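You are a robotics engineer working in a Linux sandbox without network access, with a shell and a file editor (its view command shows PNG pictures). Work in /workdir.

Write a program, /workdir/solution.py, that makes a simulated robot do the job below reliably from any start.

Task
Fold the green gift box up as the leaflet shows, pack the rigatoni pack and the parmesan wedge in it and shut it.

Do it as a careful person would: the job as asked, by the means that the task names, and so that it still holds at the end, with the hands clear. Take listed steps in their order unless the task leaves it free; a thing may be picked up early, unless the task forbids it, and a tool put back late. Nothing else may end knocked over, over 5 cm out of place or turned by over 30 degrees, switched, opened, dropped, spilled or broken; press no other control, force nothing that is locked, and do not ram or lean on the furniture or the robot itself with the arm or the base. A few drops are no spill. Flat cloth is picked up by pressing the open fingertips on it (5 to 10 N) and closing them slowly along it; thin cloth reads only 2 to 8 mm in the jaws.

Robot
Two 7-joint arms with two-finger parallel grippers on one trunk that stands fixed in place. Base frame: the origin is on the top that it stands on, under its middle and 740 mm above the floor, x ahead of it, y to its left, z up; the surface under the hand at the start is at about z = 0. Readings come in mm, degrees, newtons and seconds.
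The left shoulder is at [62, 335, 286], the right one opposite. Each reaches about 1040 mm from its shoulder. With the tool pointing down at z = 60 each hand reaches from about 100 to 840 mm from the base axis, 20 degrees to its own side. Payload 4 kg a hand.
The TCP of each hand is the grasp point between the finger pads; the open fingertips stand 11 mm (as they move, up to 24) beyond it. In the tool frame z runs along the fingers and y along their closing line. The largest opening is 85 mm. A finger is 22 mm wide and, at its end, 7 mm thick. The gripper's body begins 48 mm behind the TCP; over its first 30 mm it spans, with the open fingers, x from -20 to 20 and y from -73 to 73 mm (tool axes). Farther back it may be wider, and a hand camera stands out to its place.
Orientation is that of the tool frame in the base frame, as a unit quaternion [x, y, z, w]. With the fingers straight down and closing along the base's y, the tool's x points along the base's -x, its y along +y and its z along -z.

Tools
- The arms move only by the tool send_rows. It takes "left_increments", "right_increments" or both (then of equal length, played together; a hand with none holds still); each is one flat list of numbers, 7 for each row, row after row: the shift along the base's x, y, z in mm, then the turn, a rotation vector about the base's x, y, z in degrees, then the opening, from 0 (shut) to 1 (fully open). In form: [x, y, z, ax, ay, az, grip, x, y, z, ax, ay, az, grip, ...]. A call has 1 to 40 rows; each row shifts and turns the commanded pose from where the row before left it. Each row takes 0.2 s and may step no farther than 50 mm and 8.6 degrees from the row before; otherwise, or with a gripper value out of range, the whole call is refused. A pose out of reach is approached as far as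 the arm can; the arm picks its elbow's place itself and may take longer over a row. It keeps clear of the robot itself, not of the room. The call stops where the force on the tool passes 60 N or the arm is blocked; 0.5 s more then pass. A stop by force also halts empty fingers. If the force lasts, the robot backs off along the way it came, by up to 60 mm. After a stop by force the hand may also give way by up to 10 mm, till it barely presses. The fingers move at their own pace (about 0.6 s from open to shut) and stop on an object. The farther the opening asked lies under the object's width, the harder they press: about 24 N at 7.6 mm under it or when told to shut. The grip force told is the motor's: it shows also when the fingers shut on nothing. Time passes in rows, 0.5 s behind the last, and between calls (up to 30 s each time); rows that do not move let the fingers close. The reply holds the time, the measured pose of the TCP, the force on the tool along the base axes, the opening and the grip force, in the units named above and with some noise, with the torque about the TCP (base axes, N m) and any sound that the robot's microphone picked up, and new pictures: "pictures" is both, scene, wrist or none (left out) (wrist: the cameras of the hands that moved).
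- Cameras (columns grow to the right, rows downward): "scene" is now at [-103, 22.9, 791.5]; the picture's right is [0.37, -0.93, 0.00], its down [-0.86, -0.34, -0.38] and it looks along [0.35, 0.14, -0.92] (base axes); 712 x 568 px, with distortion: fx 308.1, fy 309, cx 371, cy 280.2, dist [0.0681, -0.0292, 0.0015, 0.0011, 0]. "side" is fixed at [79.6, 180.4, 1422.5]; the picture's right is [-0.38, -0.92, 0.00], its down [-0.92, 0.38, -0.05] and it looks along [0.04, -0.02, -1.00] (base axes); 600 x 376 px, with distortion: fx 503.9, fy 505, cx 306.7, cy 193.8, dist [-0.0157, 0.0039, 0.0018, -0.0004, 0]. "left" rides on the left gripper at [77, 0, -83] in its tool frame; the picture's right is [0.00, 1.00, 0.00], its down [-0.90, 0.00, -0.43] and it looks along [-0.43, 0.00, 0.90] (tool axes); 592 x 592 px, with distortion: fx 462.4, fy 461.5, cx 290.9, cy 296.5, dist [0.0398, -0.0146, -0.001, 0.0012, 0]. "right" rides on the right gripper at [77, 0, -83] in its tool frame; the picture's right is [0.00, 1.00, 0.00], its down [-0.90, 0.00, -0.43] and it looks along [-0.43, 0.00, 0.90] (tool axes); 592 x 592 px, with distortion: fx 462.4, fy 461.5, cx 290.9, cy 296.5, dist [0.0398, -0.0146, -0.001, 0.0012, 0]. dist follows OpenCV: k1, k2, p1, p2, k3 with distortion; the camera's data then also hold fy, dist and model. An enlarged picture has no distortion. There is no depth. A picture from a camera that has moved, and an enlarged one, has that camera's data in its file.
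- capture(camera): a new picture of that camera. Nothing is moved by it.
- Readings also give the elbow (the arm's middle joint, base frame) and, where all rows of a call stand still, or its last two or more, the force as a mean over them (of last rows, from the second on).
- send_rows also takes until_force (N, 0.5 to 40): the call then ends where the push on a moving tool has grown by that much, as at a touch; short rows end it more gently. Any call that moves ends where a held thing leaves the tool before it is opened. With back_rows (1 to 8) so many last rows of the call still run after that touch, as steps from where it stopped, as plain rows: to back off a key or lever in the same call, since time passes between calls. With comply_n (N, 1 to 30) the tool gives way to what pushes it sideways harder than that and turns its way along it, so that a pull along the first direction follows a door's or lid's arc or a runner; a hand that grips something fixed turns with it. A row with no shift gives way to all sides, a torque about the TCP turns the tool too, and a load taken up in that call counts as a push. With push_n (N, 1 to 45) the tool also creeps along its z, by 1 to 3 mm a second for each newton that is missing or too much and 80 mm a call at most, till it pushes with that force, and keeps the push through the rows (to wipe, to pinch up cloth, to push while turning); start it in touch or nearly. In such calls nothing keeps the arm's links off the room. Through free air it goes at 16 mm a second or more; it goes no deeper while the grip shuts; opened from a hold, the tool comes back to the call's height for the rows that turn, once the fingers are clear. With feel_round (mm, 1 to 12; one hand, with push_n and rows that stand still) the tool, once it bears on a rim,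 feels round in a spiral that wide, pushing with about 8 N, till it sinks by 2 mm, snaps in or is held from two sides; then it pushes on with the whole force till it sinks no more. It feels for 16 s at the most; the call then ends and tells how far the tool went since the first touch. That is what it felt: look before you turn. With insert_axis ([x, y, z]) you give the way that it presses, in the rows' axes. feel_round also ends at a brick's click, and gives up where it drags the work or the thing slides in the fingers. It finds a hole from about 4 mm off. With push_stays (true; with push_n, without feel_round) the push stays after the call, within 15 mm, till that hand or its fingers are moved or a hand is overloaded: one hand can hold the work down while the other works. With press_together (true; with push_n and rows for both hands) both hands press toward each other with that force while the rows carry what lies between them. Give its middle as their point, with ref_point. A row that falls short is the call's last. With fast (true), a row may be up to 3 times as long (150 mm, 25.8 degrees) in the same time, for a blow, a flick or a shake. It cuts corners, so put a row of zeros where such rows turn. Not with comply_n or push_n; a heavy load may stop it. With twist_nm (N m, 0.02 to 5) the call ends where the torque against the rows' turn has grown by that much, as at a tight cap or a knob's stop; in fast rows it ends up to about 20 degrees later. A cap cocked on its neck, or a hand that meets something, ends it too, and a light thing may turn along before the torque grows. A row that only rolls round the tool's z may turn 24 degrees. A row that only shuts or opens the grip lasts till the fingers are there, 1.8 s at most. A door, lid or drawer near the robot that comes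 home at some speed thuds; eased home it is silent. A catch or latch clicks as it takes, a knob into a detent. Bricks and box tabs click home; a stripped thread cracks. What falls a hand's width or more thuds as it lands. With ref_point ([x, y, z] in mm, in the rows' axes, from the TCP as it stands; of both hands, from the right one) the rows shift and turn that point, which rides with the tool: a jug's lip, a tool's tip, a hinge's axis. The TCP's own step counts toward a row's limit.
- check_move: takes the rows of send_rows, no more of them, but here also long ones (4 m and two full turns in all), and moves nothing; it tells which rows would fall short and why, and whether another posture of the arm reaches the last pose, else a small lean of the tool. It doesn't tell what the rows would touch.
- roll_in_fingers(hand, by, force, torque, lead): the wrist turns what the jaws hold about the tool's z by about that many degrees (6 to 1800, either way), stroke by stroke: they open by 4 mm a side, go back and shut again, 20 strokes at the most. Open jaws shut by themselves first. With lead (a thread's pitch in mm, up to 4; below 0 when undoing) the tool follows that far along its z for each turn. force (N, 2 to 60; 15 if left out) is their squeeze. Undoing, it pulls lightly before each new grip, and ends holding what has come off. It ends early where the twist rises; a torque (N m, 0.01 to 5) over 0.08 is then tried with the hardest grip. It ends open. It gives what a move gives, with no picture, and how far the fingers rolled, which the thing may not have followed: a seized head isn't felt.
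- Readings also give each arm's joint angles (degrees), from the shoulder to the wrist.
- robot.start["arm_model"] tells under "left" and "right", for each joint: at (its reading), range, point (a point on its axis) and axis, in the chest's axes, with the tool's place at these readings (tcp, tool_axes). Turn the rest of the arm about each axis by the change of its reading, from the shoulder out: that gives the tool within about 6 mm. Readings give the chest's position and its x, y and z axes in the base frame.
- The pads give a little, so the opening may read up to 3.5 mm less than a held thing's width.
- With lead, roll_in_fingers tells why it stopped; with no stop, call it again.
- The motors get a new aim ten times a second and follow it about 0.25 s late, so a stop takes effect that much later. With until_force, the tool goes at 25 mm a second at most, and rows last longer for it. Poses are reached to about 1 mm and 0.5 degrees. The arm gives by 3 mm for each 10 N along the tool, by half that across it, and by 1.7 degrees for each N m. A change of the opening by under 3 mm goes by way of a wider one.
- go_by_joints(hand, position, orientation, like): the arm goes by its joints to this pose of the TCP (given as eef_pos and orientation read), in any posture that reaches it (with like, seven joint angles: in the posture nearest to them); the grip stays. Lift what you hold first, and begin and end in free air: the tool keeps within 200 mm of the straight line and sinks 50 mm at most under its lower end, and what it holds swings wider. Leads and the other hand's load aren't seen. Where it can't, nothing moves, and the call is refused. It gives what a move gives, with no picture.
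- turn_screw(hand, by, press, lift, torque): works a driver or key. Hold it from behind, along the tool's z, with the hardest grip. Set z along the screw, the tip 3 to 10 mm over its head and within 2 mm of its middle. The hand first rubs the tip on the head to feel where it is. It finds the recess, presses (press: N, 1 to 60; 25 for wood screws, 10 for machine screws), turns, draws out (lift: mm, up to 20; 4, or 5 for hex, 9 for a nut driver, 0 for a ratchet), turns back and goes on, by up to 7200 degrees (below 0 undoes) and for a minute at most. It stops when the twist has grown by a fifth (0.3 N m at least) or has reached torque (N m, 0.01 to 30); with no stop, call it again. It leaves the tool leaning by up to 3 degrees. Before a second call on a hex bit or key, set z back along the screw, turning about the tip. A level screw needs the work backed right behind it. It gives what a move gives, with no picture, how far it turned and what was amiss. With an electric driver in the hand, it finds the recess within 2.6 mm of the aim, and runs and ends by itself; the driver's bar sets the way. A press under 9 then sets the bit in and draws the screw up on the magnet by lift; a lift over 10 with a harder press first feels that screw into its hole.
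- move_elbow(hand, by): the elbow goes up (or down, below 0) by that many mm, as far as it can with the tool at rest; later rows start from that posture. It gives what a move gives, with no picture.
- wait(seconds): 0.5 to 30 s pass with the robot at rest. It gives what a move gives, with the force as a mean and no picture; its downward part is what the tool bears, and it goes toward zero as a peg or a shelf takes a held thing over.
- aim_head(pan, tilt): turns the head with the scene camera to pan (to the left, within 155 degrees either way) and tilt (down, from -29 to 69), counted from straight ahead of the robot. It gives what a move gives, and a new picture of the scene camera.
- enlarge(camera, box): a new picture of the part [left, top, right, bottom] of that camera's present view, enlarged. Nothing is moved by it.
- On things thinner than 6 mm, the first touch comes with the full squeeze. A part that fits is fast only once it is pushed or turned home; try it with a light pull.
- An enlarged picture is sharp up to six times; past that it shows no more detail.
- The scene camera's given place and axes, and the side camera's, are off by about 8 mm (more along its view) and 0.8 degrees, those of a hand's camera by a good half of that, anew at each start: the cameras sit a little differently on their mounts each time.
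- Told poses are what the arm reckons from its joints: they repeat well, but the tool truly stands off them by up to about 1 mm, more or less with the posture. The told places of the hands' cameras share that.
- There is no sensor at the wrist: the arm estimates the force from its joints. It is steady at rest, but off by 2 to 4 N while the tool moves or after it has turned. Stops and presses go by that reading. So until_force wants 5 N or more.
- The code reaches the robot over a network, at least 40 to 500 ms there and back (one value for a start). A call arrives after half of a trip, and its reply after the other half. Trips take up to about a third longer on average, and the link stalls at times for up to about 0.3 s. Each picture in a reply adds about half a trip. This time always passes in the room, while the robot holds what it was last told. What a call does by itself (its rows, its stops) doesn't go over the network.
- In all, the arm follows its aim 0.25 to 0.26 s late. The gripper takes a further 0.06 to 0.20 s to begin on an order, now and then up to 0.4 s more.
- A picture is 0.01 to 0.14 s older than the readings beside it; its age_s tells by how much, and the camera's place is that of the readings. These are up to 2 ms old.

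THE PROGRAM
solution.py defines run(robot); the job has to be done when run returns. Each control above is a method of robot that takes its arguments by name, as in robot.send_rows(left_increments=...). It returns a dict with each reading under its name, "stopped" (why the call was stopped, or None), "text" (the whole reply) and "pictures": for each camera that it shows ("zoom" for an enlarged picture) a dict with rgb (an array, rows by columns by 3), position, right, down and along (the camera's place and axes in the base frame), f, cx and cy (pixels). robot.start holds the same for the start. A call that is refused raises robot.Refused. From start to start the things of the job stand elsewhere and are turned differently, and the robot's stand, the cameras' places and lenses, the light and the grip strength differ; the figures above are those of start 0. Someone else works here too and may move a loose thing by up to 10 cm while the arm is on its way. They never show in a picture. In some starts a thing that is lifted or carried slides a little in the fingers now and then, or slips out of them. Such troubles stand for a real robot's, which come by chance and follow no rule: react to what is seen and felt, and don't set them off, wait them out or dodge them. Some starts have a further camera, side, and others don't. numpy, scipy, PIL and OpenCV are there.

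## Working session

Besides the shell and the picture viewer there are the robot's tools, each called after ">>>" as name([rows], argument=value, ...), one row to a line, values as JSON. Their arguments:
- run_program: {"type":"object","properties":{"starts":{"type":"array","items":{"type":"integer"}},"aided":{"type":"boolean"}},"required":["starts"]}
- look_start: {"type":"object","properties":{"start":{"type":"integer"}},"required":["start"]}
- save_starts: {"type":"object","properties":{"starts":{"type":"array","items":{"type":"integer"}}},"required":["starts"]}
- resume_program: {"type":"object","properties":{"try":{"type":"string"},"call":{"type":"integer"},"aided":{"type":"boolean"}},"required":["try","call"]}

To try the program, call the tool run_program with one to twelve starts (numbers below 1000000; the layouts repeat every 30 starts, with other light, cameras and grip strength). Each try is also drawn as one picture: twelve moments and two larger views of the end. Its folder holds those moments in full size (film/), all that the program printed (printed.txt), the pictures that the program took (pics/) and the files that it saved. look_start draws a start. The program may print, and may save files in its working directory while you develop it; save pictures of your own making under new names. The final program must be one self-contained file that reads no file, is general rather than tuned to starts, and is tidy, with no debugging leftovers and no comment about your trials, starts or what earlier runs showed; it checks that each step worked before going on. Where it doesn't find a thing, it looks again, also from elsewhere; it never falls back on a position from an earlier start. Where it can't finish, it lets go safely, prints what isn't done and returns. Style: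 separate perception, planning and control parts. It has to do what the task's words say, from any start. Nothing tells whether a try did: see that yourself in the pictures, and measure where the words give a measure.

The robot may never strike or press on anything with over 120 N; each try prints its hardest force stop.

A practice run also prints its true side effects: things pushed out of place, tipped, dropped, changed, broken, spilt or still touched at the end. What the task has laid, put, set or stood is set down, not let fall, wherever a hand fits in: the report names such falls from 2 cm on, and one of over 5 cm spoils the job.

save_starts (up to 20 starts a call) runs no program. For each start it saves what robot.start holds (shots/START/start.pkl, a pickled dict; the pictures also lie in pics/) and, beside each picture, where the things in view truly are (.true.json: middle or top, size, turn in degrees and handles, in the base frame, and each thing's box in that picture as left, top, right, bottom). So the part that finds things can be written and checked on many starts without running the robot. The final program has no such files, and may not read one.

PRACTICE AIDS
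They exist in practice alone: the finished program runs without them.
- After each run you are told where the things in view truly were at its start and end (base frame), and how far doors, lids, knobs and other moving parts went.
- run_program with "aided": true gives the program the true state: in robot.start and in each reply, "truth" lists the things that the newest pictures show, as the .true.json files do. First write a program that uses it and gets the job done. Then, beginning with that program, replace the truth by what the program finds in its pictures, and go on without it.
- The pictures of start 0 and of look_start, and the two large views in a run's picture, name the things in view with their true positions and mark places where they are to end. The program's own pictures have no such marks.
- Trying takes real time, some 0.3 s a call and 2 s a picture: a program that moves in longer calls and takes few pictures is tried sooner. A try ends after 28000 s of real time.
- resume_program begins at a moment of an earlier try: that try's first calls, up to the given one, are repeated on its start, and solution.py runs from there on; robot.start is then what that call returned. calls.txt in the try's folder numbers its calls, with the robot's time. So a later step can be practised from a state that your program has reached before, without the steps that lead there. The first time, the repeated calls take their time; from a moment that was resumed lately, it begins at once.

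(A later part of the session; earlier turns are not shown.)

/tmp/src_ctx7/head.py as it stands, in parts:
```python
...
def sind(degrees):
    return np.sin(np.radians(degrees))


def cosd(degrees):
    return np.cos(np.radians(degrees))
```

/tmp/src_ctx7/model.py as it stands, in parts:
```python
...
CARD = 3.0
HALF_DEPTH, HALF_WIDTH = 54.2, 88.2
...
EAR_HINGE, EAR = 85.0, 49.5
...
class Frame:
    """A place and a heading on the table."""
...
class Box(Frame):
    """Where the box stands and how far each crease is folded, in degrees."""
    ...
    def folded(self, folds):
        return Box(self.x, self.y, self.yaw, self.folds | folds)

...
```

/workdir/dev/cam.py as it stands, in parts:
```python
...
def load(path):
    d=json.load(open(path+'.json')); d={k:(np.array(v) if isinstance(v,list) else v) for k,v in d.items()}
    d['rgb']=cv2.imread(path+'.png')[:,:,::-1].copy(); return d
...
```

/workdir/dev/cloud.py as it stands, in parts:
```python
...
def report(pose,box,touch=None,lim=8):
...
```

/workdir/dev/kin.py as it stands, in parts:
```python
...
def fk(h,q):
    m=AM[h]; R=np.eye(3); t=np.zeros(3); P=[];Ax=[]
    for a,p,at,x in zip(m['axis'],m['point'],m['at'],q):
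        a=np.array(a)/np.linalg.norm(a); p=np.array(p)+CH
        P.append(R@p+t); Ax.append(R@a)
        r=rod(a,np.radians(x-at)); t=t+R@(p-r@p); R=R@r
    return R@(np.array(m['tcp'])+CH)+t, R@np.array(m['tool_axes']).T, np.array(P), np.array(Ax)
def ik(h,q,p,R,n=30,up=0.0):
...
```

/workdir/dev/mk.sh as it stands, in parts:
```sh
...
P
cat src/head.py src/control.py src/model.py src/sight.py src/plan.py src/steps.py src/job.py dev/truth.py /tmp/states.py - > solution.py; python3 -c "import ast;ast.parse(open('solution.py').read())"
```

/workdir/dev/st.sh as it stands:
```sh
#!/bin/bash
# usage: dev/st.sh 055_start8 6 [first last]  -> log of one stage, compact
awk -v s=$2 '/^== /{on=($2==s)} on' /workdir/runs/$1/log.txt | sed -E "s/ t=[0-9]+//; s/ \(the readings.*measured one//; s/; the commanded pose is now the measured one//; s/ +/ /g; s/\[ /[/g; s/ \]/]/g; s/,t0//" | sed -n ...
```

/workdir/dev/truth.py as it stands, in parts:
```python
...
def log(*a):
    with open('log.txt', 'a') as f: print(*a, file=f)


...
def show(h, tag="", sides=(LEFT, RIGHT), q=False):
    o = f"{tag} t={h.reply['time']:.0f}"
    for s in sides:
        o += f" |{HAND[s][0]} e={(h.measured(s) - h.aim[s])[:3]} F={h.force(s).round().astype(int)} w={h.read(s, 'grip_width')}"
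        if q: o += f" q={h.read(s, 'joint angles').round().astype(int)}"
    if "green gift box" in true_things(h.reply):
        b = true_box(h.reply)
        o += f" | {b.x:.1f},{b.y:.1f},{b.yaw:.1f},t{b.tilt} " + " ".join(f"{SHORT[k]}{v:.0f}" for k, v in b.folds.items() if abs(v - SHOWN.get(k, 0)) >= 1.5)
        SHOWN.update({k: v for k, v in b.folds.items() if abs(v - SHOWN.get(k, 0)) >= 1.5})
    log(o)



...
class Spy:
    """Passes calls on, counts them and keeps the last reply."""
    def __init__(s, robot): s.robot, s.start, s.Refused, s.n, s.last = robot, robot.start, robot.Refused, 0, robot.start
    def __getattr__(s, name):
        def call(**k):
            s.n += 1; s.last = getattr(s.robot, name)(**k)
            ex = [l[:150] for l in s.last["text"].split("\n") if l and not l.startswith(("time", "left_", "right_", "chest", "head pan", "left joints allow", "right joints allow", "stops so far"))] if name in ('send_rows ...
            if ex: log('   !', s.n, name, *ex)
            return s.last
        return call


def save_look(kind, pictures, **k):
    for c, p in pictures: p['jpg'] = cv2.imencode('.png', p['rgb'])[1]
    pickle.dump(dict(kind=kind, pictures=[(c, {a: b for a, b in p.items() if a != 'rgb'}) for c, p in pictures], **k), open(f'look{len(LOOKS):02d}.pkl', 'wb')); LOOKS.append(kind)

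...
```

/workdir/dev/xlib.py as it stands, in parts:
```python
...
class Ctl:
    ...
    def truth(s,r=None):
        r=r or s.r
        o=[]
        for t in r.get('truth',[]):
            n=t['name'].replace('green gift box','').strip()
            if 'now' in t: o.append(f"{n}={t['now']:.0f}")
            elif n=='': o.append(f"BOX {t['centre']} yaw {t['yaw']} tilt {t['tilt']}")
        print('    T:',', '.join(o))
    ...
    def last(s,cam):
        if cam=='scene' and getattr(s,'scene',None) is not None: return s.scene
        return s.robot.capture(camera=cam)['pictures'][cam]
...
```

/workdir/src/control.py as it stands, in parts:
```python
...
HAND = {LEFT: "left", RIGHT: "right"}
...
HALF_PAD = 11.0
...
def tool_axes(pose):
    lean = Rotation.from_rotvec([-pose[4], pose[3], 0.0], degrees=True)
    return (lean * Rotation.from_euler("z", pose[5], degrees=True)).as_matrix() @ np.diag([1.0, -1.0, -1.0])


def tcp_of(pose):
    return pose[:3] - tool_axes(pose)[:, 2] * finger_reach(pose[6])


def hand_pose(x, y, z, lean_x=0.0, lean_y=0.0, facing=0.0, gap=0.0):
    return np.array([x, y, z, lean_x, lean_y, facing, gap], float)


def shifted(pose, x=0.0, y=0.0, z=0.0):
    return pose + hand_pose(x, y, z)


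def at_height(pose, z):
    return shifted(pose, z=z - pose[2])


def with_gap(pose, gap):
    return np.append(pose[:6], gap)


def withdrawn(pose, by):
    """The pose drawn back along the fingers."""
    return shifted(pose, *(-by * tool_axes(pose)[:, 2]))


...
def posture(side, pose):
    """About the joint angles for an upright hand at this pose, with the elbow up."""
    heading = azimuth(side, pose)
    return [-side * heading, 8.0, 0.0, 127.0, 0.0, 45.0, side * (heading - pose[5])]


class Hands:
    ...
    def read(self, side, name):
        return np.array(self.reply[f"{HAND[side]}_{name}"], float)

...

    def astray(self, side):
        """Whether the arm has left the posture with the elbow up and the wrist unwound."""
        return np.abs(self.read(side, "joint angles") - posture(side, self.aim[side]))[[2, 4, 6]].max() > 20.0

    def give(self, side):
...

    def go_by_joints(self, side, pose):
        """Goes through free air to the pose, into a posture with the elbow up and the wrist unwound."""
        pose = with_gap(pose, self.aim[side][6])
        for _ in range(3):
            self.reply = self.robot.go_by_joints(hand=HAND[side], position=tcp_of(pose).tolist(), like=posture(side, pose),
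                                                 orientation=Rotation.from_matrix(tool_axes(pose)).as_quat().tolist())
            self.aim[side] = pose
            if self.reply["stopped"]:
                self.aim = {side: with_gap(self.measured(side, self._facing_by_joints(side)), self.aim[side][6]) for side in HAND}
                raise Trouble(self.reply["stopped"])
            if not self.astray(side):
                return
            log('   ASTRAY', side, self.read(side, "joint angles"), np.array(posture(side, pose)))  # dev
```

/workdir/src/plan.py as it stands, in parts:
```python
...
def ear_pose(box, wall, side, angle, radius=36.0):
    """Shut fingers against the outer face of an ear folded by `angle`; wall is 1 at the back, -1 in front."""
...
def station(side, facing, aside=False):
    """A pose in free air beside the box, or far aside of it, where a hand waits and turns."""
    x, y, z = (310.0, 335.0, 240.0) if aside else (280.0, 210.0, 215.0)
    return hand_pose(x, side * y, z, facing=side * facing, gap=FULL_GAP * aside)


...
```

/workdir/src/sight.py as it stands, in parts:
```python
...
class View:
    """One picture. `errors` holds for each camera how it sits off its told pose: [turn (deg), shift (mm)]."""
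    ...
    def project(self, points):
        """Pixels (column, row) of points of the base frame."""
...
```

```bash
cd /workdir && cat dev/kin.py dev/cloud.py dev/lib.py dev/layouts.py; cp -r src /tmp/src_ctx8; python3 dev/layouts.py | head -40
```

```text
import pickle,numpy as np
from scipy.spatial.transform import Rotation as Rot
S=pickle.load(open('/workdir/shots/4/start.pkl','rb'))
AM=S['arm_model']; CH=np.array(S['chest position'])
def rod(a,t):
    K=np.array([[0,-a[2],a[1]],[a[2],0,-a[0]],[-a[1],a[0],0]]); return np.eye(3)+np.sin(t)*K+(1-np.cos(t))*K@K
def fk(h,q):
    m=AM[h]; R=np.eye(3); t=np.zeros(3); P=[];Ax=[]
    for a,p,at,x in zip(m['axis'],m['point'],m['at'],q):
        a=np.array(a)/np.linalg.norm(a); p=np.array(p)+CH
        P.append(R@p+t); Ax.append(R@a)
        r=rod(a,np.radians(x-at)); t=t+R@(p-r@p); R=R@r
    return R@(np.array(m['tcp'])+CH)+t, R@np.array(m['tool_axes']).T, np.array(P), np.array(Ax)
def ik(h,q,p,R,n=30,up=0.0):
    q=np.array(q,float); lo,hi=np.array(AM[h]['range']).T
    for i in range(n):
        tp,tR,P,Ax=fk(h,q)
        e=np.r_[(p-tp)/300,Rot.from_matrix(R@tR.T).as_rotvec()]
        if np.linalg.norm(e)<1e-4 and (not up or i>n-3): break
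        J=np.vstack([np.cross(Ax,tp-P).T/300,Ax.T])
        w=np.ones(7)
        for _ in range(3):
            Jp=(w[:,None]*J.T)@np.linalg.inv(J@(w[:,None]*J.T)+1e-5*np.eye(6))
            dq=Jp@e
            if up: z=np.zeros(7); z[2]=-np.radians(q[2])*up; dq+=(np.eye(7)-Jp@J)@z
            dq*=min(1,0.3/max(np.abs(dq).max(),1e-9))
            qn=q+np.degrees(dq); bad=((qn<lo)|(qn>hi))&(w>0.5)
            if not bad.any(): break
            w[bad]=1e-6
        q=np.clip(qn,lo,hi)
    tp,tR,P,Ax=fk(h,q)
    return q,np.linalg.norm(p-tp),np.degrees(np.linalg.norm(Rot.from_matrix(R@tR.T).as_rotvec())),P
"""Point-cloud hand model for contact design."""
import numpy as np, cv2
G={}; exec(''.join(open(f'/workdir/src/{n}.py').read() for n in ('head','control','model','plan')),G)
globals().update({k:v for k,v in G.items() if not k.startswith('__')})
def prism(x,y0a,y0b,d0,y1a,y1b,d1,s=2.5):
    P=[]
    n=max(2,int(abs(d1-d0)/s)+1)
    for i,t in enumerate(np.linspace(0,1,n)):
        a,b,d=y0a+(y1a-y0a)*t,y0b+(y1b-y0b)*t,d0+(d1-d0)*t
        ys=np.linspace(a,b,max(2,int((b-a)/s)+1)); xs=np.linspace(-x,x,int(2*x/s)+1)
        P+=[(u,y,d) for u in xs for y in ys if i in (0,n-1) or abs(u)==x or y in (a,b)]
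    return P
_C={}
def cloud(gap):
    """points (x,y,depth from tip)"""
    g=round(gap)
    if g not in _C:
        h=g/2; k=finger_reach(g)-23.7
        P=prism(11,h,h+6.5,0,h,h+6.5,7)+prism(11,h,h+14.5,7,h,h+14.5,37)+prism(13.5,h+3,h+16,37,h+8,h+33,51)+prism(13.5,h+8,h+33,51,35,61+h*.15,88+k)+prism(19.5,h+7,h+18,39,7,18,100+k)
        P+=prism(20,0,45,76+k,0,61,102+k,4)
        P=np.array(P); P=np.vstack([P,P*[1,-1,1]])
        R=[(r*np.cos(a),r*np.sin(a),d+k) for d,r in [(102,38),(110,40),(120,40),(135,40),(150,41),(170,43),(190,45),(215,45),(240,45)] for a in np.linspace(0,6.28,40)]
        R+=[(x,y,d+k) for x in (62,77,92) for y in (-20,0,20) for d in (103,120,135)]+[(70,y,d+k) for y in (-45,0,45) for d in (180,205)]
        _C[g]=np.vstack([P,R])
    return _C[g]
def world(pose):
    C=cloud(pose[6]); return pose[:3]+(C*[1,1,-1])@tool_axes(pose).T, C
def inside(poly,L):
    d=np.full(len(L),1e9); ins=np.zeros(len(L),bool)
    for a,b in zip(poly,np.roll(poly,-1,0)):
        t=np.clip((L-a)@(b-a)/((b-a)@(b-a)),0,1); d=np.minimum(d,np.linalg.norm(L-a-t[:,None]*(b-a),axis=1))
        ins^=((a[1]>L[:,1])!=(b[1]>L[:,1]))&(L[:,0]<(b[0]-a[0])*(L[:,1]-a[1])/(b[1]-a[1]+1e-12)+a[0])
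    return np.where(ins,0,d)
def dist(W,box,name):
    M=box.frames()[name]; L=(W-M[:3,3])@M[:3,:3]
    d=inside(OUTLINES[name],L[:,:2]); n=np.abs(L[:,2]-1.5)-1.5
    return np.where(d>0,np.hypot(d,np.maximum(n,0)),n),L
def report(pose,box,touch=None,lim=8):
    W,C=world(pose); o=''
    for n in OUTLINES:
        d,L=dist(W,box,n)
        if n==touch:
            m=(inside(OUTLINES[n],L[:,:2])==0)&(L[:,2]<16); 
            if m.any():
                i=np.flatnonzero(m)[L[m,2].argmax()]; o=f'pen {L[i,2]:.1f} at uv({L[i,0]:.0f},{L[i,1]:.0f}) depth {C[i,2]:.0f} link {d[C[:,2]>37.5].min():.0f};'+o
        elif d.min()<lim: o+=f' {n} {d.min():.0f}@{C[d.argmin(),2]:.0f}'
    if W[:,2].min()<3: o+=f' table {W[:,2].min():.0f}'
    return o
def wrist(pose,side): return np.linalg.norm(pose[:3]-tool_axes(pose)[:,2]*333-shoulder(side))
import numpy as np, cv2, pickle, sys, glob, os
G={}; exec(compile(''.join(open(f'/workdir/src/{n}.py').read() for n in ('head','control','model','sight','plan') if os.path.exists(f'/workdir/src/{n}.py')),'all','exec'),G)
globals().update({k:v for k,v in G.items() if not k.startswith('__')})
np.set_printoptions(precision=2,suppress=True,linewidth=200)
def overlay(view,rgb,box,reach=3,sc=1):
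    im=cv2.resize(np.ascontiguousarray(rgb[...,::-1]),None,fx=sc,fy=sc,interpolation=cv2.INTER_CUBIC); im=(255*(im/255.)**0.7).astype(np.uint8)
    for f in view.faces(box).values(): cv2.polylines(im,[np.round(((view.project(f)+.5)*sc-.5)*8).astype(np.int32)],True,(255,0,255),1,cv2.LINE_AA,3)
    o=Outline(view,box,reach); m=o.misses(box.frames())
    for p,e in zip(o.seen,m): cv2.circle(im,tuple(np.round(((p+.5)*sc-.5)*8).astype(int)),12,(0,255,255) if abs(e)<1.2 else (0,0,255),-1,cv2.LINE_AA,3)
    return im
def load_look(run,i):
    d=pickle.load(open(f'/workdir/runs/{run}/look{i:02d}.pkl','rb')); c,p=d['pictures'][0]; p['rgb']=cv2.imdecode(p['jpg'],1)
    d['rgb']=p['rgb']; d['view']=View(c,p,d['errors']); d['T']=Box(*d['true']); d['G']=Box(*d['guess']); return d
def tiles(ims,cols,out='/tmp/m.png',w=440):
    ims=[cv2.resize(i,(w,int(w*.9)),interpolation=cv2.INTER_AREA) for i in ims]; ims+=[ims[0]*0]*(-len(ims)%cols)
    cv2.imwrite(out,np.vstack([np.hstack(ims[i:i+cols]) for i in range(0,len(ims),cols)]))
import json,glob,numpy as np
def layout(n):
    T={}
    for f in sorted(glob.glob(f'/workdir/shots/{n}/pics/*.true.json')):
        for t in json.load(open(f))['things']: T[t['name']]=t
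    w=lambda a:(a+180)%360-180
    g=lambda k,o=0:(T[k]['centre'][0],T[k]['centre'][1],w(T[k]['yaw']+o)) if k in T else (np.nan,)*3
    return dict(box=g('green gift box',90),rig=g('rigatoni pack'),parm=g('parmesan wedge'),leaf=g('leaflet',90))
if __name__=='__main__':
    for n in range(30):
        L=layout(n); b=L['box']; r=L['rig']; p=L['parm']; l=L['leaf']
        T=(b[0]+277.6*np.cos(np.radians(b[2])),b[1]+277.6*np.sin(np.radians(b[2])))
        print(n,'box %d %d %d'%b,'T %d %d'%T,'| rig %.0f %.0f %.0f'%r,'d%.0f'%np.hypot(r[0]-62,r[1]-335),'| parm %.0f %.0f %.0f'%p,'d%.0f'%np.hypot(p[0]-62,p[1]+335),'| leaf %.0f %.0f %.0f'%(l[0]-96.5,l[1],l[2]))
0 box 137 143 -29 T 379 8 | rig 251 497 -178 d249 | parm 159 -188 -145 d176 | leaf 404 77 3
1 box 120 131 -10 T 393 82 | rig 305 305 -30 d245 | parm 346 -131 -43 d350 | leaf 410 148 2
2 box 78 164 22 T 335 267 | rig 286 429 54 d243 | parm 264 -80 -147 d325 | leaf 404 176 0
3 box 109 151 -5 T 385 126 | rig 300 367 -123 d240 | parm 379 -241 117 d331 | leaf 406 109 3
4 box 136 -31 0 T 413 -31 | rig 317 268 -164 d264 | parm 370 -218 100 d329 | leaf 424 35 2
5 box 108 -162 14 T 377 -94 | rig 198 126 94 d249 | parm 285 -415 -40 d237 | leaf 406 -150 7
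6 box 67 163 -32 T 302 15 | rig 323 267 166 d270 | parm 299 -153 -101 d299 | leaf 416 99 3
7 box 80 157 -1 T 357 152 | rig 180 429 73 d151 | parm 362 -162 -107 d346 | leaf 422 221 -1
8 box 38 162 -11 T 310 109 | rig 193 416 119 d154 | parm 143 -113 -157 d236 | leaf 370 205 2
9 box 107 -149 4 T 383 -129 | rig 154 175 -40 d185 | parm 382 -307 172 d321 | leaf 412 30 -3
10 box 47 159 5 T 323 183 | rig 186 439 18 d162 | parm 281 -80 -31 d336 | leaf 376 143 2
11 box 126 158 28 T 371 288 | rig 398 475 -42 d364 | parm 177 -127 35 d238 | leaf 408 92 -8
12 box 128 131 -18 T 392 45 | rig 298 370 -100 d239 | parm 367 -130 98 d367 | leaf 408 181 1
13 box 123 89 3 T 400 103 | rig 312 318 -93 d251 | parm 240 -366 -131 d181 | leaf 408 54 2
14 box 102 167 -36 T 326 3 | rig 324 333 -68 d262 | parm 221 -122 177 d266 | leaf 410 81 7
15 box 145 161 -35 T 372 1 | rig 391 250 -79 d340 | parm 159 -95 110 d259 | leaf 414 -94 -2
16 box 136 -46 -7 T 411 -79 | rig 283 262 167 d233 | parm 338 -267 -98 d284 | leaf 434 18 1
17 box 103 -149 6 T 379 -119 | rig 184 210 -173 d175 | parm 286 -342 -35 d224 | leaf 410 0 5
18 box 110 -117 2 T 387 -107 | rig 177 226 -142 d158 | parm 292 -472 -169 d268 | leaf 422 -194 -2
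19 box 141 154 -25 T 392 36 | rig 230 464 98 d212 | parm 148 -103 -172 d247 | leaf 434 205 1
20 box 35 166 27 T 282 292 | rig 206 456 115 d188 | parm 304 -52 -62 d372 | leaf 376 250 1
21 box 152 156 31 T 389 298 | rig 409 495 40 d382 | parm 381 -88 97 d403 | leaf 430 166 -1
22 box 135 137 -18 T 399 51 | rig 195 451 -147 d176 | parm 144 -143 147 d209 | leaf 436 152 0
23 box 62 170 16 T 328 246 | rig 354 444 5 d312 | parm 312 -145 -100 d314 | leaf 424 135 -1
24 box 48 167 32 T 283 314 | rig 318 478 77 d293 | parm 306 -4 88 d411 | leaf 372 176 5
25 box 118 -140 14 T 387 -72 | rig 265 148 104 d276 | parm 322 -323 74 d260 | leaf 418 -27 -2
26 box 65 -173 4 T 341 -153 | rig 395 155 17 d379 | parm 262 -402 26 d211 | leaf 408 -201 5
27 box 152 -148 34 T 382 7 | rig 256 202 121 d235 | parm 401 -357 -98 d340 | leaf 420 34 3
28 box 91 -164 14 T 360 -96 | rig 400 57 -6 d438 | parm 254 -401 -39 d203 | leaf 434 -246 1
29 box 100 176 8 T 374 214 | rig 367 356 12 d306 | parm 275 -83 1 d330 | leaf 420 63 2
```

```bash
cd /workdir && dev/st.sh 055_start9 9 | head -30; dev/st.sh 055_start14 8 | head -30
```

```text
== 9 fold the left ears call 177
 RIM left front ear 100.0 0.05
 RIM left back ear 28.0 0.01
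 LOOK 12 call 185 true 293.0 -55.9 0.0 err -0.0 0.3 0.2 share 0.95 L -21/-21
 RIM front 90.0 0.79
hold |r e=[-0.2 0.3 11.8] F=[-4 -2 35] w=85.7 q=[36 35 -3 135 9 11 132] | 292.7,-55.6,0.3 F90
 LOOK 13 call 190 true 292.7 -55.6 0.3 err 0.1 0.1 -0.0 share 0.79
ear 48 |l e=[-0.2 -0.1 0.] F=[-3 0 -2] w=0.0 | 292.7,-55.4,0.3 lEf42
ear 96 |l e=[-0.3 0. 0.4] F=[0 1 0] w=0.0 | 292.7,-55.4,0.3 F92 lEf95
ear 152 |l e=[0.4 -0.5 0.5] F=[2 1 2] w=0.0 | 292.7,-55.4,0.3 F88 lEf146
ear free |l e=[0.7 -0.5 0.6] F=[2 1 1] w=0.0 | 292.7,-55.4,0.3 F83 lEf86
 ! 198 send_rows the left upper arm leant on something, up to 146 N hardest press of base, trunk or arm so far: 138 N stopped in row 9 (left hand): the arm was blocked (upper arm on somethin
TROUBLE stopped in row 9 (left hand): the arm was blocked (upper arm on something outside) |l e=[0. 0. 0.] F=[1 0 0] w=0.0 q=[-31 44 -60 136 30 4 120] |r e=[0. 0. 0.] F=[-2 2 4] w=85.2 q=[36
 ! 199 send_rows the left upper arm leant on something, up to 45 N hardest press of base, trunk or arm so far: 138 N stopped in row 4 (left hand): the arm was blocked (upper arm on something
TROUBLE stopped in row 4 (left hand): the arm was blocked (upper arm on something outside) |l e=[0. 0. 0.] F=[2 1 1] w=13.9 q=[-31 44 -61 135 30 5 120] |r e=[0. 0. 0.] F=[-2 2 1] w=85.2 q=[3
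 ! 200 send_rows the left upper arm leant on something, up to 43 N hardest press of base, trunk or arm so far: 138 N stopped in row 4 (left hand): the arm was blocked (upper arm on something
TROUBLE stopped in row 4 (left hand): the arm was blocked (upper arm on something outside) |l e=[0. 0. 0.] F=[1 1 0] w=28.1 q=[-31 44 -62 135 31 6 120] |r e=[0. 0. 0.] F=[-2 2 1] w=85.2 q=[3
FAILED
 ! 201 send_rows the left upper arm leant on something, up to 48 N hardest press of base, trunk or arm so far: 138 N stopped in row 4 (left hand): the arm was blocked (upper arm on something
== 8 fold the left ears call 147
 RIM left front ear 30.0 0.04
 RIM left back ear 50.0 0.0
hold |r e=[0.4 0.2 11.4] F=[0 -3 32] w=85.7 q=[37 35 1 132 -1 12 144] | 306.9,-55.5,0.7 F89 lEf-20 rEf-20
 LOOK 8 call 153 true 306.9 -55.5 0.7 err -0.5 0.0 -0.3 share 0.74
ear 48 |l e=[-0.4 0.3 -0.5] F=[-2 0 -2] w=0.0 | 307.1,-55.4,0.6 lEf42
ear 96 |l e=[-0.6 0.6 -0.1] F=[0 3 0] w=0.0 | 307.1,-55.4,0.6 F92 lEf95
ear 152 |l e=[-0.2 -0.1 -0.9] F=[2 -2 2] w=0.0 | 307.1,-55.4,0.6 F90 lEf149
ear free |l e=[-0.4 -0.4 0.2] F=[1 -2 0] w=0.0 | 307.1,-55.4,0.6 F82 lEf87
ear 48 |l e=[-0.3 -0.1 -0.5] F=[2 1 -1] w=0.0 q=[-16 50 -43 134 21 -4 127] | 307.2,-55.4,0.6 lEb42
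ear 96 |l e=[-0.1 0.1 -0.3] F=[-1 1 1] w=0.0 q=[32 32 -14 129 16 7 117] | 307.1,-55.4,0.6 B87 lEb93
ear 152 |l e=[0.4 0.3 -0.3] F=[-1 1 -2] w=0.0 q=[66 35 12 126 17 6 107] | 307.1,-55.4,0.6 B82 lEb147
ear free |l e=[-0.1 0.2 -0.5] F=[-2 -1 1] w=0.0 | 307.1,-55.4,0.6 B78 lEb87
 LOOK 9 call 170 true 307.1 -55.5 0.7 err -0.4 0.3 -0.4 share 0.90 B 78/78 L -20/-20
 RIM front 82.0 0.8
 RIM left front ear 86.0 0.85
 RIM left back ear 86.0 0.51
```

```bash
cd /workdir && python3 - <<'E'
import re
s=open('src/control.py').read()
s=s.replace('''    def go_by_joints(self, side, pose):
        """Goes through free air to the pose, into a posture with the elbow up and the wrist unwound."""
        pose = with_gap(pose, self.aim[side][6])
        for _ in range(3):
            self.reply = self.robot.go_by_joints(hand=HAND[side], position=tcp_of(pose).tolist(), like=posture(side, pose),
''','''    def go_by_joints(self, side, pose, like=None):
        """Goes through free air to the pose, into a posture with the elbow up and the wrist unwound, or `like` another."""
        pose, like = with_gap(pose, self.aim[side][6]), like or posture(side, pose)
        for _ in range(3):
            self.reply = self.robot.go_by_joints(hand=HAND[side], position=tcp_of(pose).tolist(), like=like,
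''')
s=s.replace('''            if not self.astray(side):
                return
''','''            if not self.astray(side, like):
                return
''')
s=s.replace('''    def astray(self, side):
        """Whether the arm has left the posture with the elbow up and the wrist unwound."""
        return np.abs(self.read(side, "joint angles") - posture(side, self.aim[side]))[[2, 4, 6]].max() > 20.0
''','''    def astray(self, side, like=None):
        """Whether the arm has left the posture with the elbow up and the wrist unwound, or the one given."""
        return np.abs(self.read(side, "joint angles") - (like or posture(side, self.aim[side])))[[2, 4, 6]].max() > 20.0
''')
s=s.replace("np.array(posture(side, pose)))  # dev","np.array(like))  # dev")
open('src/control.py','w').write(s)
s=open('dev/truth.py').read()
s=s.replace('''        if q: o += f" q={h.read(s, 'joint angles').round().astype(int)}"''','''        if q: o += f" q={h.read(s, 'joint angles').round().astype(int)} ey={h.read(s, 'elbow')[1]:.0f}"''')
s=s.replace('''            if ex: log('   !', s.n, name, *ex)
''','''            if ex: log('   !', s.n, name, *ex)
            for h in ('left', 'right'):
                if h + '_elbow' in s.last:
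                    e = s.last[h + '_elbow']; w = np.array(s.last[h + '_eef_pos']) - Rotation.from_quat(s.last[h + '_orientation']).as_matrix()[:, 2] * 310
                    y = max(abs(e[1]), abs(w[1]))
                    if y > 385 and abs(y - s.wide.get(h, 0)) > 8: log('   WIDE', s.n, h, 'elbow %.0f wrist %.0f' % (e[1], w[1]))
                    s.wide[h] = y
''')
s=s.replace('''robot, robot.start, robot.Refused, 0, robot.start
''','''robot, robot.start, robot.Refused, 0, robot.start; s.wide = {}
''')
open('dev/truth.py','w').write(s)
E
cat > /tmp/k.py <<'E'
import sys; sys.path.insert(0,'/workdir/dev')
from lib import *
from kin import fk, ik
for x in (270,300):
  for side in (1,-1):
    box=Box(x,-side*55,0,{'back':84})
    for z,lean,v in ((110,18,175),(130,25,175),(90,22,175)):
        P=box.pose(60,side*v,z,0,side*lean,side*-160)
        h=HAND[side]
        q0,e,a,_=ik(h,posture(side,P),tcp_of(P),tool_axes(P),60,0.3)
        q1,e1,a1,PP=ik(h,[25,36,5,136,80,-20,66],tcp_of(P),tool_axes(P),60,0.3)
        dev=np.array([fk(h,q0+(q1-q0)*t)[0]-tcp_of(P) for t in np.linspace(0,1,11)])
        print(x,side,z,lean,q0.round(),round(e),q1.round(),round(e1),dev.min(0).round(),dev.max(0).round())
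E
python3 /tmp/k.py
```

```text
270 1 110 18 [ 21.  16.  -0. 130. -34.  31. 168.] 0 [ 22.  16.   0. 130. 146. -31. -13.] 0 [ -0. -39.  -9.] [158.  75.  42.]
270 1 130 25 [ -4.  16. -21. 131. -37.  32. 174.] 0 [ 14.  14.   0. 132. 136. -36.   3.] 0 [ -0. -22. -17.] [165.  94.  38.]
270 1 90 22 [  1.  22. -20. 133. -37.  23. 174.] 0 [ 17.  20.   0. 134. 131. -28.   7.] 0 [ -0. -18. -13.] [128.  67.  22.]
270 -1 110 18 [ 21.  16.  -0. 130. -34.  31. 168.] 0 [ 22.  16.   0. 130. 146. -31. -13.] 0 [ -0. -75.  -9.] [158.  39.  42.]
270 -1 130 25 [ -4.  16. -21. 131. -37.  32. 174.] 0 [ 14.  14.   0. 132. 136. -36.   3.] 0 [ -0. -94. -17.] [165.  22.  38.]
270 -1 90 22 [  1.  22. -20. 133. -37.  23. 174.] 0 [ 17.  20.   0. 134. 131. -28.   7.] 0 [ -0. -67. -13.] [128.  17.  22.]
300 1 110 18 [ 19.  19.  -0. 126. -32.  33. 167.] 0 [ 20.  19.   0. 126. 148. -33. -13.] 0 [ -0. -42.  -9.] [168.  81.  48.]
300 1 130 25 [ -1.  18. -17. 127. -35.  34. 174.] 0 [ 13.  17.   0. 127. 138. -38.   2.] 0 [ -0. -24. -17.] [174. 100.  44.]
300 1 90 22 [  4.  23. -15. 128. -36.  27. 175.] 0 [ 16.  22.   0. 129. 135. -30.   4.] 0 [ -0. -20. -13.] [141.  79.  28.]
300 -1 110 18 [ 19.  19.  -0. 126. -32.  33. 167.] 0 [ 20.  19.   0. 126. 148. -33. -13.] 0 [ -0. -81.  -9.] [168.  42.  48.]
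300 -1 130 25 [ -1.  18. -17. 127. -35.  34. 174.] 0 [ 13.  17.   0. 127. 138. -38.   2.] 0 [  -0. -101.  -17.] [174.  24.  44.]
300 -1 90 22 [  4.  23. -15. 128. -36.  27. 175.] 0 [ 16.  22.   0. 129. 135. -30.   4.] 0 [ -0. -79. -13.] [141.  20.  28.]
```

```bash
cd /workdir && cat > /tmp/k.py <<'E'
import sys; sys.path.insert(0,'/workdir/dev')
from lib import *
from kin import fk, ik
def rows(h,q,A,B,n=12):
    for t in np.linspace(0,1,n)[1:]:
        P=A+(B-A)*t; q,e,a,PP=ik(h,q,tcp_of(P),tool_axes(P),20)
    return q,PP
side=1;h='left'
for x in (270,300):
    box=Box(x,-side*55,0,{'back':84})
    S=station(side,-180); qS=ik(h,posture(side,S),tcp_of(S),tool_axes(S),60,0.3)[0]
    start=ear_pose(box,1,side,-40); out=shifted(start,y=30)
    q,PP=rows(h,qS,S,at_height(out,90)); print('old',q.round(),PP[3].round()); q,PP=rows(h,q,at_height(out,90),out); print('old',q.round(),PP[3].round())
    for u,v,z,lu,lv in ((40,200,40,0,15),(40,200,40,-10,15),(40,200,40,0,25),(40,200,60,-10,20),(60,190,40,-15,10),(60,170,40,-20,0),(60,170,50,-20,10)):
        P=box.pose(u,side*v,z,lu,side*lv,side*-160)
        q0,PP=rows(h,qS,S,P)
        q1,e1,a1,P1=ik(h,[25,36,0,136,80,-20,66],tcp_of(P),tool_axes(P),60,0.3)
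        dev=np.array([fk(h,q0+(q1-q0)*t)[0]-tcp_of(P) for t in np.linspace(0,1,11)])
        q2,P2=rows(h,q1,P,out)
        print(x,(u,v,z,lu,lv),q0.round(),round(PP[3][1]),q1.round(),round(e1),dev.min(0).round(),dev.max(0).round(),'->',q2.round(),round(P2[3][1]))
E
python3 /tmp/k.py | sed -E 's/\. / /g; s/\.\]/]/g; s/ +/ /g'
```

```text
old [-40 59 -60 133 -20 7 174] [326 568 509]
old [-38 71 -53 132 -10 -2 175] [369 579 426]
270 (40, 200, 40, 0, 15) [ 11 27 -14 138 -38 12 175] 300 [ 21 26 0 138 125 -17 11] 0 [ -0 -11 -6] [76 38 8] -> [-19 56 -25 133 86 -29 75] 451
270 (40, 200, 40, -10, 15) [-23 73 -95 145 93 72 33] 500 [ 7 27 -26 145 -34 -6 165] 7 [-222 -28 -18] [ 8 71 12] -> [-38 71 -53 132 -10 -2 175] 579
270 (40, 200, 40, 0, 25) [-20 37 -40 141 -27 4 174] 420 [ 10 29 0 142 99 -25 49] 0 [ -0 -2 -16] [65 31 0] -> [ -4 52 -4 133 86 -47 73] 357
270 (40, 200, 60, -10, 20) [-42 57 -93 145 91 47 43] 574 [-42 45 -81 145 93 31 43] 51 [32 22 30] [33 24 33] -> [-47 92 -75 132 96 30 72] 642
270 (60, 190, 40, -15, 10) [ 22 27 -19 145 -49 -13 172] 266 [ 22 27 -19 145 -49 -13 173] 0 [ 0 -0 0] [ 0 -0 0] -> [-38 71 -53 132 -10 -2 175] 579
270 (60, 170, 40, -20, 0) [ 77 29 30 140 48 2 60] 127 [ 77 29 30 140 47 2 62] 0 [-0 -0 -0] [0 0 0] -> [ 13 53 19 134 86 -65 71] 256
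270 (60, 170, 50, -20, 10) [ 40 25 -6 145 -44 -14 160] 222 [ 36 25 -11 145 -49 -16 164] 5 [ 3 -3 1] [ 3 -3 1] -> [-38 71 -53 132 -8 -2 172] 579
old [-39 58 -58 127 -21 12 175] [330 558 514]
old [-37 70 -53 127 -11 4 175] [371 572 433]
300 (40, 200, 40, 0, 15) [ 12 28 -10 133 -35 17 173] 296 [ 19 28 0 133 134 -20 5] 0 [ -0 -16 -6] [93 47 12] -> [-28 61 -38 127 102 -18 59] 505
300 (40, 200, 40, -10, 15) [ 4 29 -26 142 -34 -5 169] 322 [ 24 26 0 143 68 -10 68] 0 [ 0 -3 -0] [16 2 1] -> [ -4 52 -5 128 91 -46 65] 360
300 (40, 200, 40, 0, 25) [-18 37 -36 136 -26 9 174] 412 [ 9 30 0 137 108 -26 40] 0 [ -0 -4 -17] [80 41 1] -> [ -6 52 -8 128 92 -44 65] 371
300 (40, 200, 60, -10, 20) [-12 28 -38 143 -34 -4 174] 376 [ 18 23 -0 144 81 -16 60] 0 [-0 -2 -4] [32 11 2] -> [ -2 52 -1 128 91 -49 65] 345
300 (60, 190, 40, -15, 10) [ 31 26 -2 141 -5 -5 133] 239 [ 37 26 6 141 30 -6 98] 0 [-0 -0 -0] [1 0 0] -> [-41 77 -62 127 72 11 93] 606
300 (60, 170, 40, -20, 0) [ 69 30 26 137 39 3 74] 134 [ 50 28 2 136 82 14 32] 0 [-11 -0 -6] [0 8 0] -> [-37 70 -53 127 164 -4 -1] 571
300 (60, 170, 50, -20, 10) [ 52 26 16 143 11 -10 109] 188 [ 46 25 7 143 -10 -10 130] 0 [-0 -0 -0] [1 0 0] -> [-38 72 -56 127 36 5 128] 584
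```

```bash
cd /workdir && cat > /tmp/k2.py <<'E'
exec(open('/tmp/k.py').read().split('side=1')[0])
side=1;h='left'
for x in (270,300):
    box=Box(x,-side*55,0,{'back':84})
    S=station(side,-180); qS=ik(h,posture(side,S),tcp_of(S),tool_axes(S),60,0.3)[0]
    start=ear_pose(box,1,side,-40); out=shifted(start,y=30); print(out.round())
    for A in (S,hand_pose(240,130,70,0,0,-180),hand_pose(260,140,50,0,0,-180)):
      q0,PP=rows(h,qS,S,A)
      for z in (45,):
        P=at_height(out,z)
        q1,e1,a1,P1=ik(h,[0,50,0,131,88,-45,66],tcp_of(P),tool_axes(P),60,0.3)
        tr=np.array([(lambda f:f[0]+f[1][:,2]*23.7)(fk(h,q0+(q1-q0)*t)) for t in np.linspace(0,1,11)])
        print(x,A[:3],q0.round(),q1.round(),round(P1[3][1]),round(P1[5][1]),'\n   ',' '.join('(%.0f %.0f %.0f)'%tuple(p) for p in tr))
    # the way on
    q=q1; A=P
    for B in [out,start]+[ear_pose(box,1,side,a) for a in (-16,16,48,80,112,152,125,80,62)]+[withdrawn(ear_pose(box,1,side,62),85),at_height(with_gap(station(side,-165),0),215)]:
        q,PP=rows(h,q,A,B,6); A=B; print('     ',B[:6].round(),q.round(),round(PP[3][1]),round(PP[5][1]))
E
python3 /tmp/k2.py | sed -E 's/\. / /g; s/\.\]/]/g; s/ +/ /g'
```

```text
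[ 362 77 17 0 50 -155 0]
270 [280 210 215] [ 28 -3 0 123 0 60 152] [ -1 47 -0 134 90 -50 66] 339 332 
 (280 210 215) (346 236 191) (405 254 171) (453 261 151) (488 256 129) (509 239 103) (512 212 76) (496 179 52) (463 143 35) (417 108 31) (362 77 45)
270 [240 130 70] [ 43 18 -6 136 4 26 127] [ -1 47 -0 134 90 -50 66] 339 332 
 (240 130 70) (292 130 58) (336 128 49) (371 124 41) (397 118 33) (413 111 27) (419 103 23) (416 95 21) (405 87 23) (386 81 31) (362 77 45)
270 [260 140 50] [ 40 22 -4 136 4 22 133] [ -1 47 -0 134 90 -50 66] 339 332 
 (260 140 50) (308 142 40) (348 140 32) (380 136 26) (403 129 20) (416 121 16) (421 110 14) (417 100 15) (405 90 20) (386 82 30) (362 77 45)
 [ 362 77 17 0 50 -155] [ -1 52 0 133 86 -50 72] 339 332
 [ 362 47 17 0 50 -155] [ 3 52 -2 133 81 -49 72] 315 302
 [ 350 61 17 0 48 -155] [ 3 51 -1 136 80 -48 73] 316 308
 [ 330 69 17 0 45 -155] [ 5 49 -0 139 77 -46 76] 308 305
 [ 310 66 20 0 34 -161] [ 16 40 -1 142 71 -35 73] 260 254
 [ 294 49 26 -3 19 -172] [ 29 31 -12 137 76 -7 56] 228 156
 [ 288 30 24 -8 10 -179] [ 41 31 -15 133 71 9 55] 190 90
 [ 295 6 12 -15 6 -180] [ 56 35 -8 129 75 15 45] 135 41
 [ 288 22 20 -11 9 -180] [ 48 32 -12 132 73 11 51] 168 72
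 [ 294 49 26 -3 19 -172] [ 36 31 -3 137 82 -11 50] 209 156
 [ 302 61 22 -0 27 -166] [ 28 35 3 140 75 -27 64] 222 212
 [ 302 99 98 -0 27 -166] [ 22 18 4 139 115 -30 28] 286 251
 [ 280 210 215 0 0 -165] [122 20 116 125 160 -66 -11] 196 210
[ 392 77 17 0 50 -155 0]
300 [280 210 215] [ 28 -3 0 123 0 60 152] [ -1 47 -0 129 94 -50 59] 338 332 
 (280 210 215) (352 235 194) (416 252 177) (470 258 161) (511 251 141) (536 232 118) (543 205 92) (530 171 66) (498 136 46) (450 103 38) (392 77 45)
300 [240 130 70] [ 43 18 -6 136 4 26 127] [ -1 47 -0 129 94 -50 59] 338 332 
 (240 130 70) (297 126 60) (346 121 52) (386 114 46) (416 106 41) (437 98 36) (446 90 32) (446 83 30) (436 78 31) (417 76 35) (392 77 45)
300 [260 140 50] [ 40 22 -4 136 4 22 133] [ -1 47 -0 129 94 -50 59] 338 332 
 (260 140 50) (313 138 41) (358 134 35) (395 127 30) (423 118 27) (441 108 24) (449 98 23) (447 89 24) (436 82 27) (417 77 34) (392 77 45)
 [ 392 77 17 0 50 -155] [ -1 52 -0 128 91 -50 65] 340 332
 [ 392 47 17 0 50 -155] [ 3 52 -2 128 86 -48 65] 318 302
 [ 380 61 17 0 48 -155] [ 3 50 -1 130 86 -47 66] 319 308
 [ 360 69 17 0 45 -155] [ 4 48 -1 134 83 -45 68] 313 305
 [ 340 66 20 0 34 -161] [ 14 40 -1 136 81 -33 65] 269 254
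 [ 324 49 26 -3 19 -172] [ 32 32 -4 133 101 -12 34] 219 156
 [ 318 30 24 -8 10 -179] [ 61 32 17 131 120 -11 9] 137 90
 [ 325 6 12 -15 6 -180] [ 79 37 29 127 123 -10 -2] 79 41
 [ 318 22 20 -11 9 -180] [ 69 33 22 130 122 -10 5] 116 72
 [ 324 49 26 -3 19 -172] [ 26 32 -11 133 107 -8 28] 235 156
 [ 332 61 22 -0 27 -166] [ 3 39 -28 134 76 -7 66] 324 212
 [ 332 99 98 -0 27 -166] [-34 49 -77 133 59 28 83] 512 251
 [ 280 210 215 0 0 -165] [ -47 32 -106 122 32 71 92] 497 210
```

```bash
cd /workdir && cat > /tmp/k3.py <<'E'
exec(open('/tmp/k.py').read().split('side=1')[0])
import cloud
from cloud import report
side=1;h='left'
TAB=np.array([(-40,24,-4,26,-100),(10,24,-6,24,-105),(35,25,-6,21,-120),(60,27,-5,17,-145),(90,28,-4,13,-170),(120,22,-10,9,-180),(155,11,-15,6,-180)],float)
def ear2(box,wall,side,angle,radius=38.0):
    z, lean_u, lean_v, facing = (np.interp(angle, TAB[:, 0], column) for column in TAB.T[1:])
    along, outward = np.array([-wall * sind(angle), cosd(angle)]), np.array([wall * cosd(angle), sind(angle)])
    hinge = np.array([wall * (HALF_DEPTH + z * cosd(box.folds["back" if wall > 0 else "front"])), EAR_HINGE])
    u, v = hinge + radius * along + (CARD / 2 + np.abs(outward @ Frame(0,0,facing).turn) @ [HALF_PAD, 10.0]) * outward
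    return box.pose(u, side * v, z, lean_u, side * lean_v, side * facing)
for x,B,L in ((270,84,-20),(300,87,-14)):
    box=Box(x,-side*55,0,{'back':B,'lid':L,'tuck':5,'front':83,'left front ear':87,'left back ear':-15,'right back ear':-15})
    S=station(side,-180); q=ik(h,posture(side,S),tcp_of(S),tool_axes(S),60,0.3)[0]; A=S
    start=ear2(box,1,side,-40); out=shifted(start,y=35)
    for a,Bp in [(-15,at_height(out,100)),(-15,out),(-15,start)]+[(a,ear2(box,1,side,a)) for a in (-16,0,16,32,48,64,80,96,112,128,152,125,80,62)]+[(87,withdrawn(ear2(box,1,side,62),85)),(87,station(side,-165))]:
        q,PP=rows(h,q,A,Bp,6); A=Bp; print(a,Bp[:6].round(),q.round(),round(PP[3][1]),report(Bp,box.folded({'left back ear':a}),'left back ear',10))
E
python3 /tmp/k3.py | sed -E 's/\. / /g; s/\.\]/]/g; s/ +/ /g'
```

```text
-15 [ 363 84 100 -4 26 -100] [ 16 21 -4 131 -58 26 133] 292 left wing 1@4
-15 [ 363 84 24 -4 26 -100] [-16 48 -51 133 -78 -12 161] 423 left wing 6@103
-15 [ 363 49 24 -4 26 -100] [-11 50 -53 131 -79 -16 156] 397 pen -5.5 at uv(111,117) depth 34 link 3; lid 9@103 left wing -1@102
-16 [ 349 63 24 -5 25 -102] [-13 50 -56 135 -71 -20 151] 408 pen 11.9 at uv(105,122) depth 30 link 9; left wing 1@82
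0 [ 341 68 24 -6 24 -104] [-13 51 -57 137 -68 -23 149] 409 pen 10.0 at uv(104,128) depth 30 link 10; left wing 1@80
16 [ 332 71 24 -6 23 -109] [-11 50 -57 138 -67 -24 150] 400 pen 5.7 at uv(101,134) depth 27 link 11; left wing -1@76
32 [ 320 71 25 -6 21 -118] [ -7 47 -55 139 -68 -24 156] 375 pen 1.8 at uv(81,133) depth 7 link 11; left wing -1@88
48 [ 307 65 26 -5 19 -133] [ 0 42 -50 139 -73 -21 170] 337 pen -0.3 at uv(80,117) depth 0 link 11; left wing 3@64
64 [ 300 61 27 -5 16 -148] [ 20 33 -26 137 -65 -5 173] 259 pen 0.7 at uv(88,119) depth 7 link 13;
80 [ 292 52 28 -4 14 -162] [ 36 30 -10 136 -57 3 175] 213 pen 2.0 at uv(87,128) depth 7 link 13;
96 [ 288 38 27 -5 12 -172] [ 49 29 2 134 -51 6 175] 177 pen 2.6 at uv(84,135) depth 7 link 6;
112 [ 286 29 24 -8 10 -177] [ 60 30 9 134 -49 5 172] 148 pen 2.0 at uv(84,119) depth 7 link 6; left front ear 7@39
128 [ 286 19 19 -11 8 -180] [ 70 32 16 133 -48 5 170] 120 pen 0.9 at uv(80,124) depth 7 link 6; left front ear -0@39
152 [ 294 4 12 -15 6 -180] [ 81 36 25 130 -48 6 165] 85 pen -1.2 at uv(73,131) depth 7 link 6; floor 5@0 left front ear 5@52
125 [ 286 21 20 -11 9 -180] [ 69 32 15 133 -48 5 170] 125 pen 1.1 at uv(81,124) depth 7 link 6; left front ear 0@39
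80 [ 292 52 28 -4 14 -162] [ 36 30 -10 136 -55 3 173] 214 pen 2.0 at uv(87,128) depth 7 link 13;
62 [ 301 62 27 -5 17 -147] [ 19 33 -26 138 -60 -5 167] 262 pen 0.5 at uv(89,118) depth 7 link 12;
87 [ 294 86 108 -5 17 -147] [ 47 13 14 137 -41 22 149] 265 
87 [ 280 210 215 0 0 -165] [ 55 -4 26 124 2 60 134] 355 
-15 [ 392 84 100 -4 26 -100] [ 16 24 -2 127 -54 28 131] 288 left wing 4@7
-15 [ 392 84 24 -4 26 -100] [ 5 38 -18 129 -80 13 160] 315 left wing 6@103
-15 [ 392 49 24 -4 26 -100] [ 10 38 -18 127 -80 11 156] 290 pen -7.0 at uv(108,122) depth 34 link 3; lid -0@103 tuck 2@120 left wing -1@102
-16 [ 378 63 24 -5 25 -102] [ 16 36 -10 131 -95 15 172] 267 pen 10.5 at uv(101,133) depth 30 link 8; left wing -1@102
0 [ 369 68 24 -6 24 -104] [ 37 35 17 134 -97 30 174] 190 pen 8.6 at uv(104,128) depth 30 link 9; left wing 3@102
16 [ 360 71 24 -6 23 -109] [ 64 45 55 136 -96 54 174] 63 pen 4.6 at uv(101,134) depth 27 link 11; left wing 0@80
32 [ 349 71 25 -6 21 -118] [ 78 87 103 137 -95 112 174] -79 pen 1.7 at uv(82,133) depth 7 link 12; left wing -1@93
48 [ 336 65 26 -5 19 -133] [ 86 92 110 134 -94 113 175] -88 pen -0.3 at uv(81,117) depth 0 link 11; left wing -1@88
64 [ 329 61 27 -5 16 -148] [ 91 99 116 130 -95 117 175] -84 pen 0.5 at uv(90,119) depth 7 link 13; left wing 7@76
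80 [ 321 52 28 -4 14 -162] [ 96 104 119 127 -97 117 175] -77 pen 2.0 at uv(89,127) depth 7 link 13;
96 [ 317 38 27 -5 12 -172] [100 108 122 124 -99 117 175] -65 pen 2.6 at uv(86,134) depth 7 link 7;
112 [ 315 29 24 -8 10 -177] [ 103 113 125 124 -100 117 175] -49 pen 2.1 at uv(86,118) depth 7 link 6; left front ear 7@39
128 [ 315 19 19 -11 8 -180] [ 104 116 127 124 -102 117 175] -39 pen 1.1 at uv(82,124) depth 7 link 6; left front ear -1@39
152 [ 323 4 12 -15 6 -180] [ 104 118 129 122 -103 117 175] -33 pen -0.8 at uv(74,131) depth 7 link 5; floor 5@0 left front ear 4@52
125 [ 315 21 20 -11 9 -180] [ 104 116 127 124 -101 117 175] -40 pen 1.3 at uv(83,123) depth 7 link 6; left front ear -0@39
80 [ 321 52 28 -4 14 -162] [ 96 104 119 127 -97 117 175] -77 pen 2.0 at uv(89,127) depth 7 link 13;
62 [ 330 62 27 -5 17 -147] [ 90 99 116 131 -95 117 175] -85 pen 0.3 at uv(90,118) depth 7 link 13; left wing 6@76
87 [ 322 86 108 -5 17 -147] [ 72 19 50 134 -56 34 169] 196 
87 [ 280 210 215 0 0 -165] [ 99 -10 63 124 11 61 123] 398 
```

```bash
cd /workdir && cat > /tmp/w.py <<'E'
import sys; sys.path.insert(0,'/workdir/dev')
from lib import *
ims=[]
for n in (5,9,17,18,25,26,27,28,4,16,13,15):
    S=pickle.load(open(f'/workdir/shots/{n}/start.pkl','rb')); p=S['pictures']['scene']
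    v=View('scene',p,{'scene':np.zeros(6)})
    xs=np.arange(700,-100,-3.); ys=np.arange(900,-300,-3.)
    P=np.stack(np.broadcast_arrays(xs[:,None],ys[None,:],0.),-1); px=v.project(P).astype(np.float32)
    im=cv2.remap(np.ascontiguousarray(p['rgb'][...,::-1]),px[...,0],px[...,1],cv2.INTER_LINEAR)
    for y in (400,500,600): cv2.line(im,(int((900-y)/3),0),(int((900-y)/3),20),(0,0,255),1); cv2.line(im,(int((900-y)/3),245),(int((900-y)/3),270),(0,0,255),1)
    cv2.putText(im,f"{n} Ly={S['left_eef_pos'][1]:.0f}",(150,20),0,.6,(0,0,255),2); ims.append(im)
cv2.imwrite('/tmp/m.png',np.vstack([np.hstack(ims[i:i+3]) for i in range(0,12,3)]))
E
python3 /tmp/w.py
```

```text
(no output)
```

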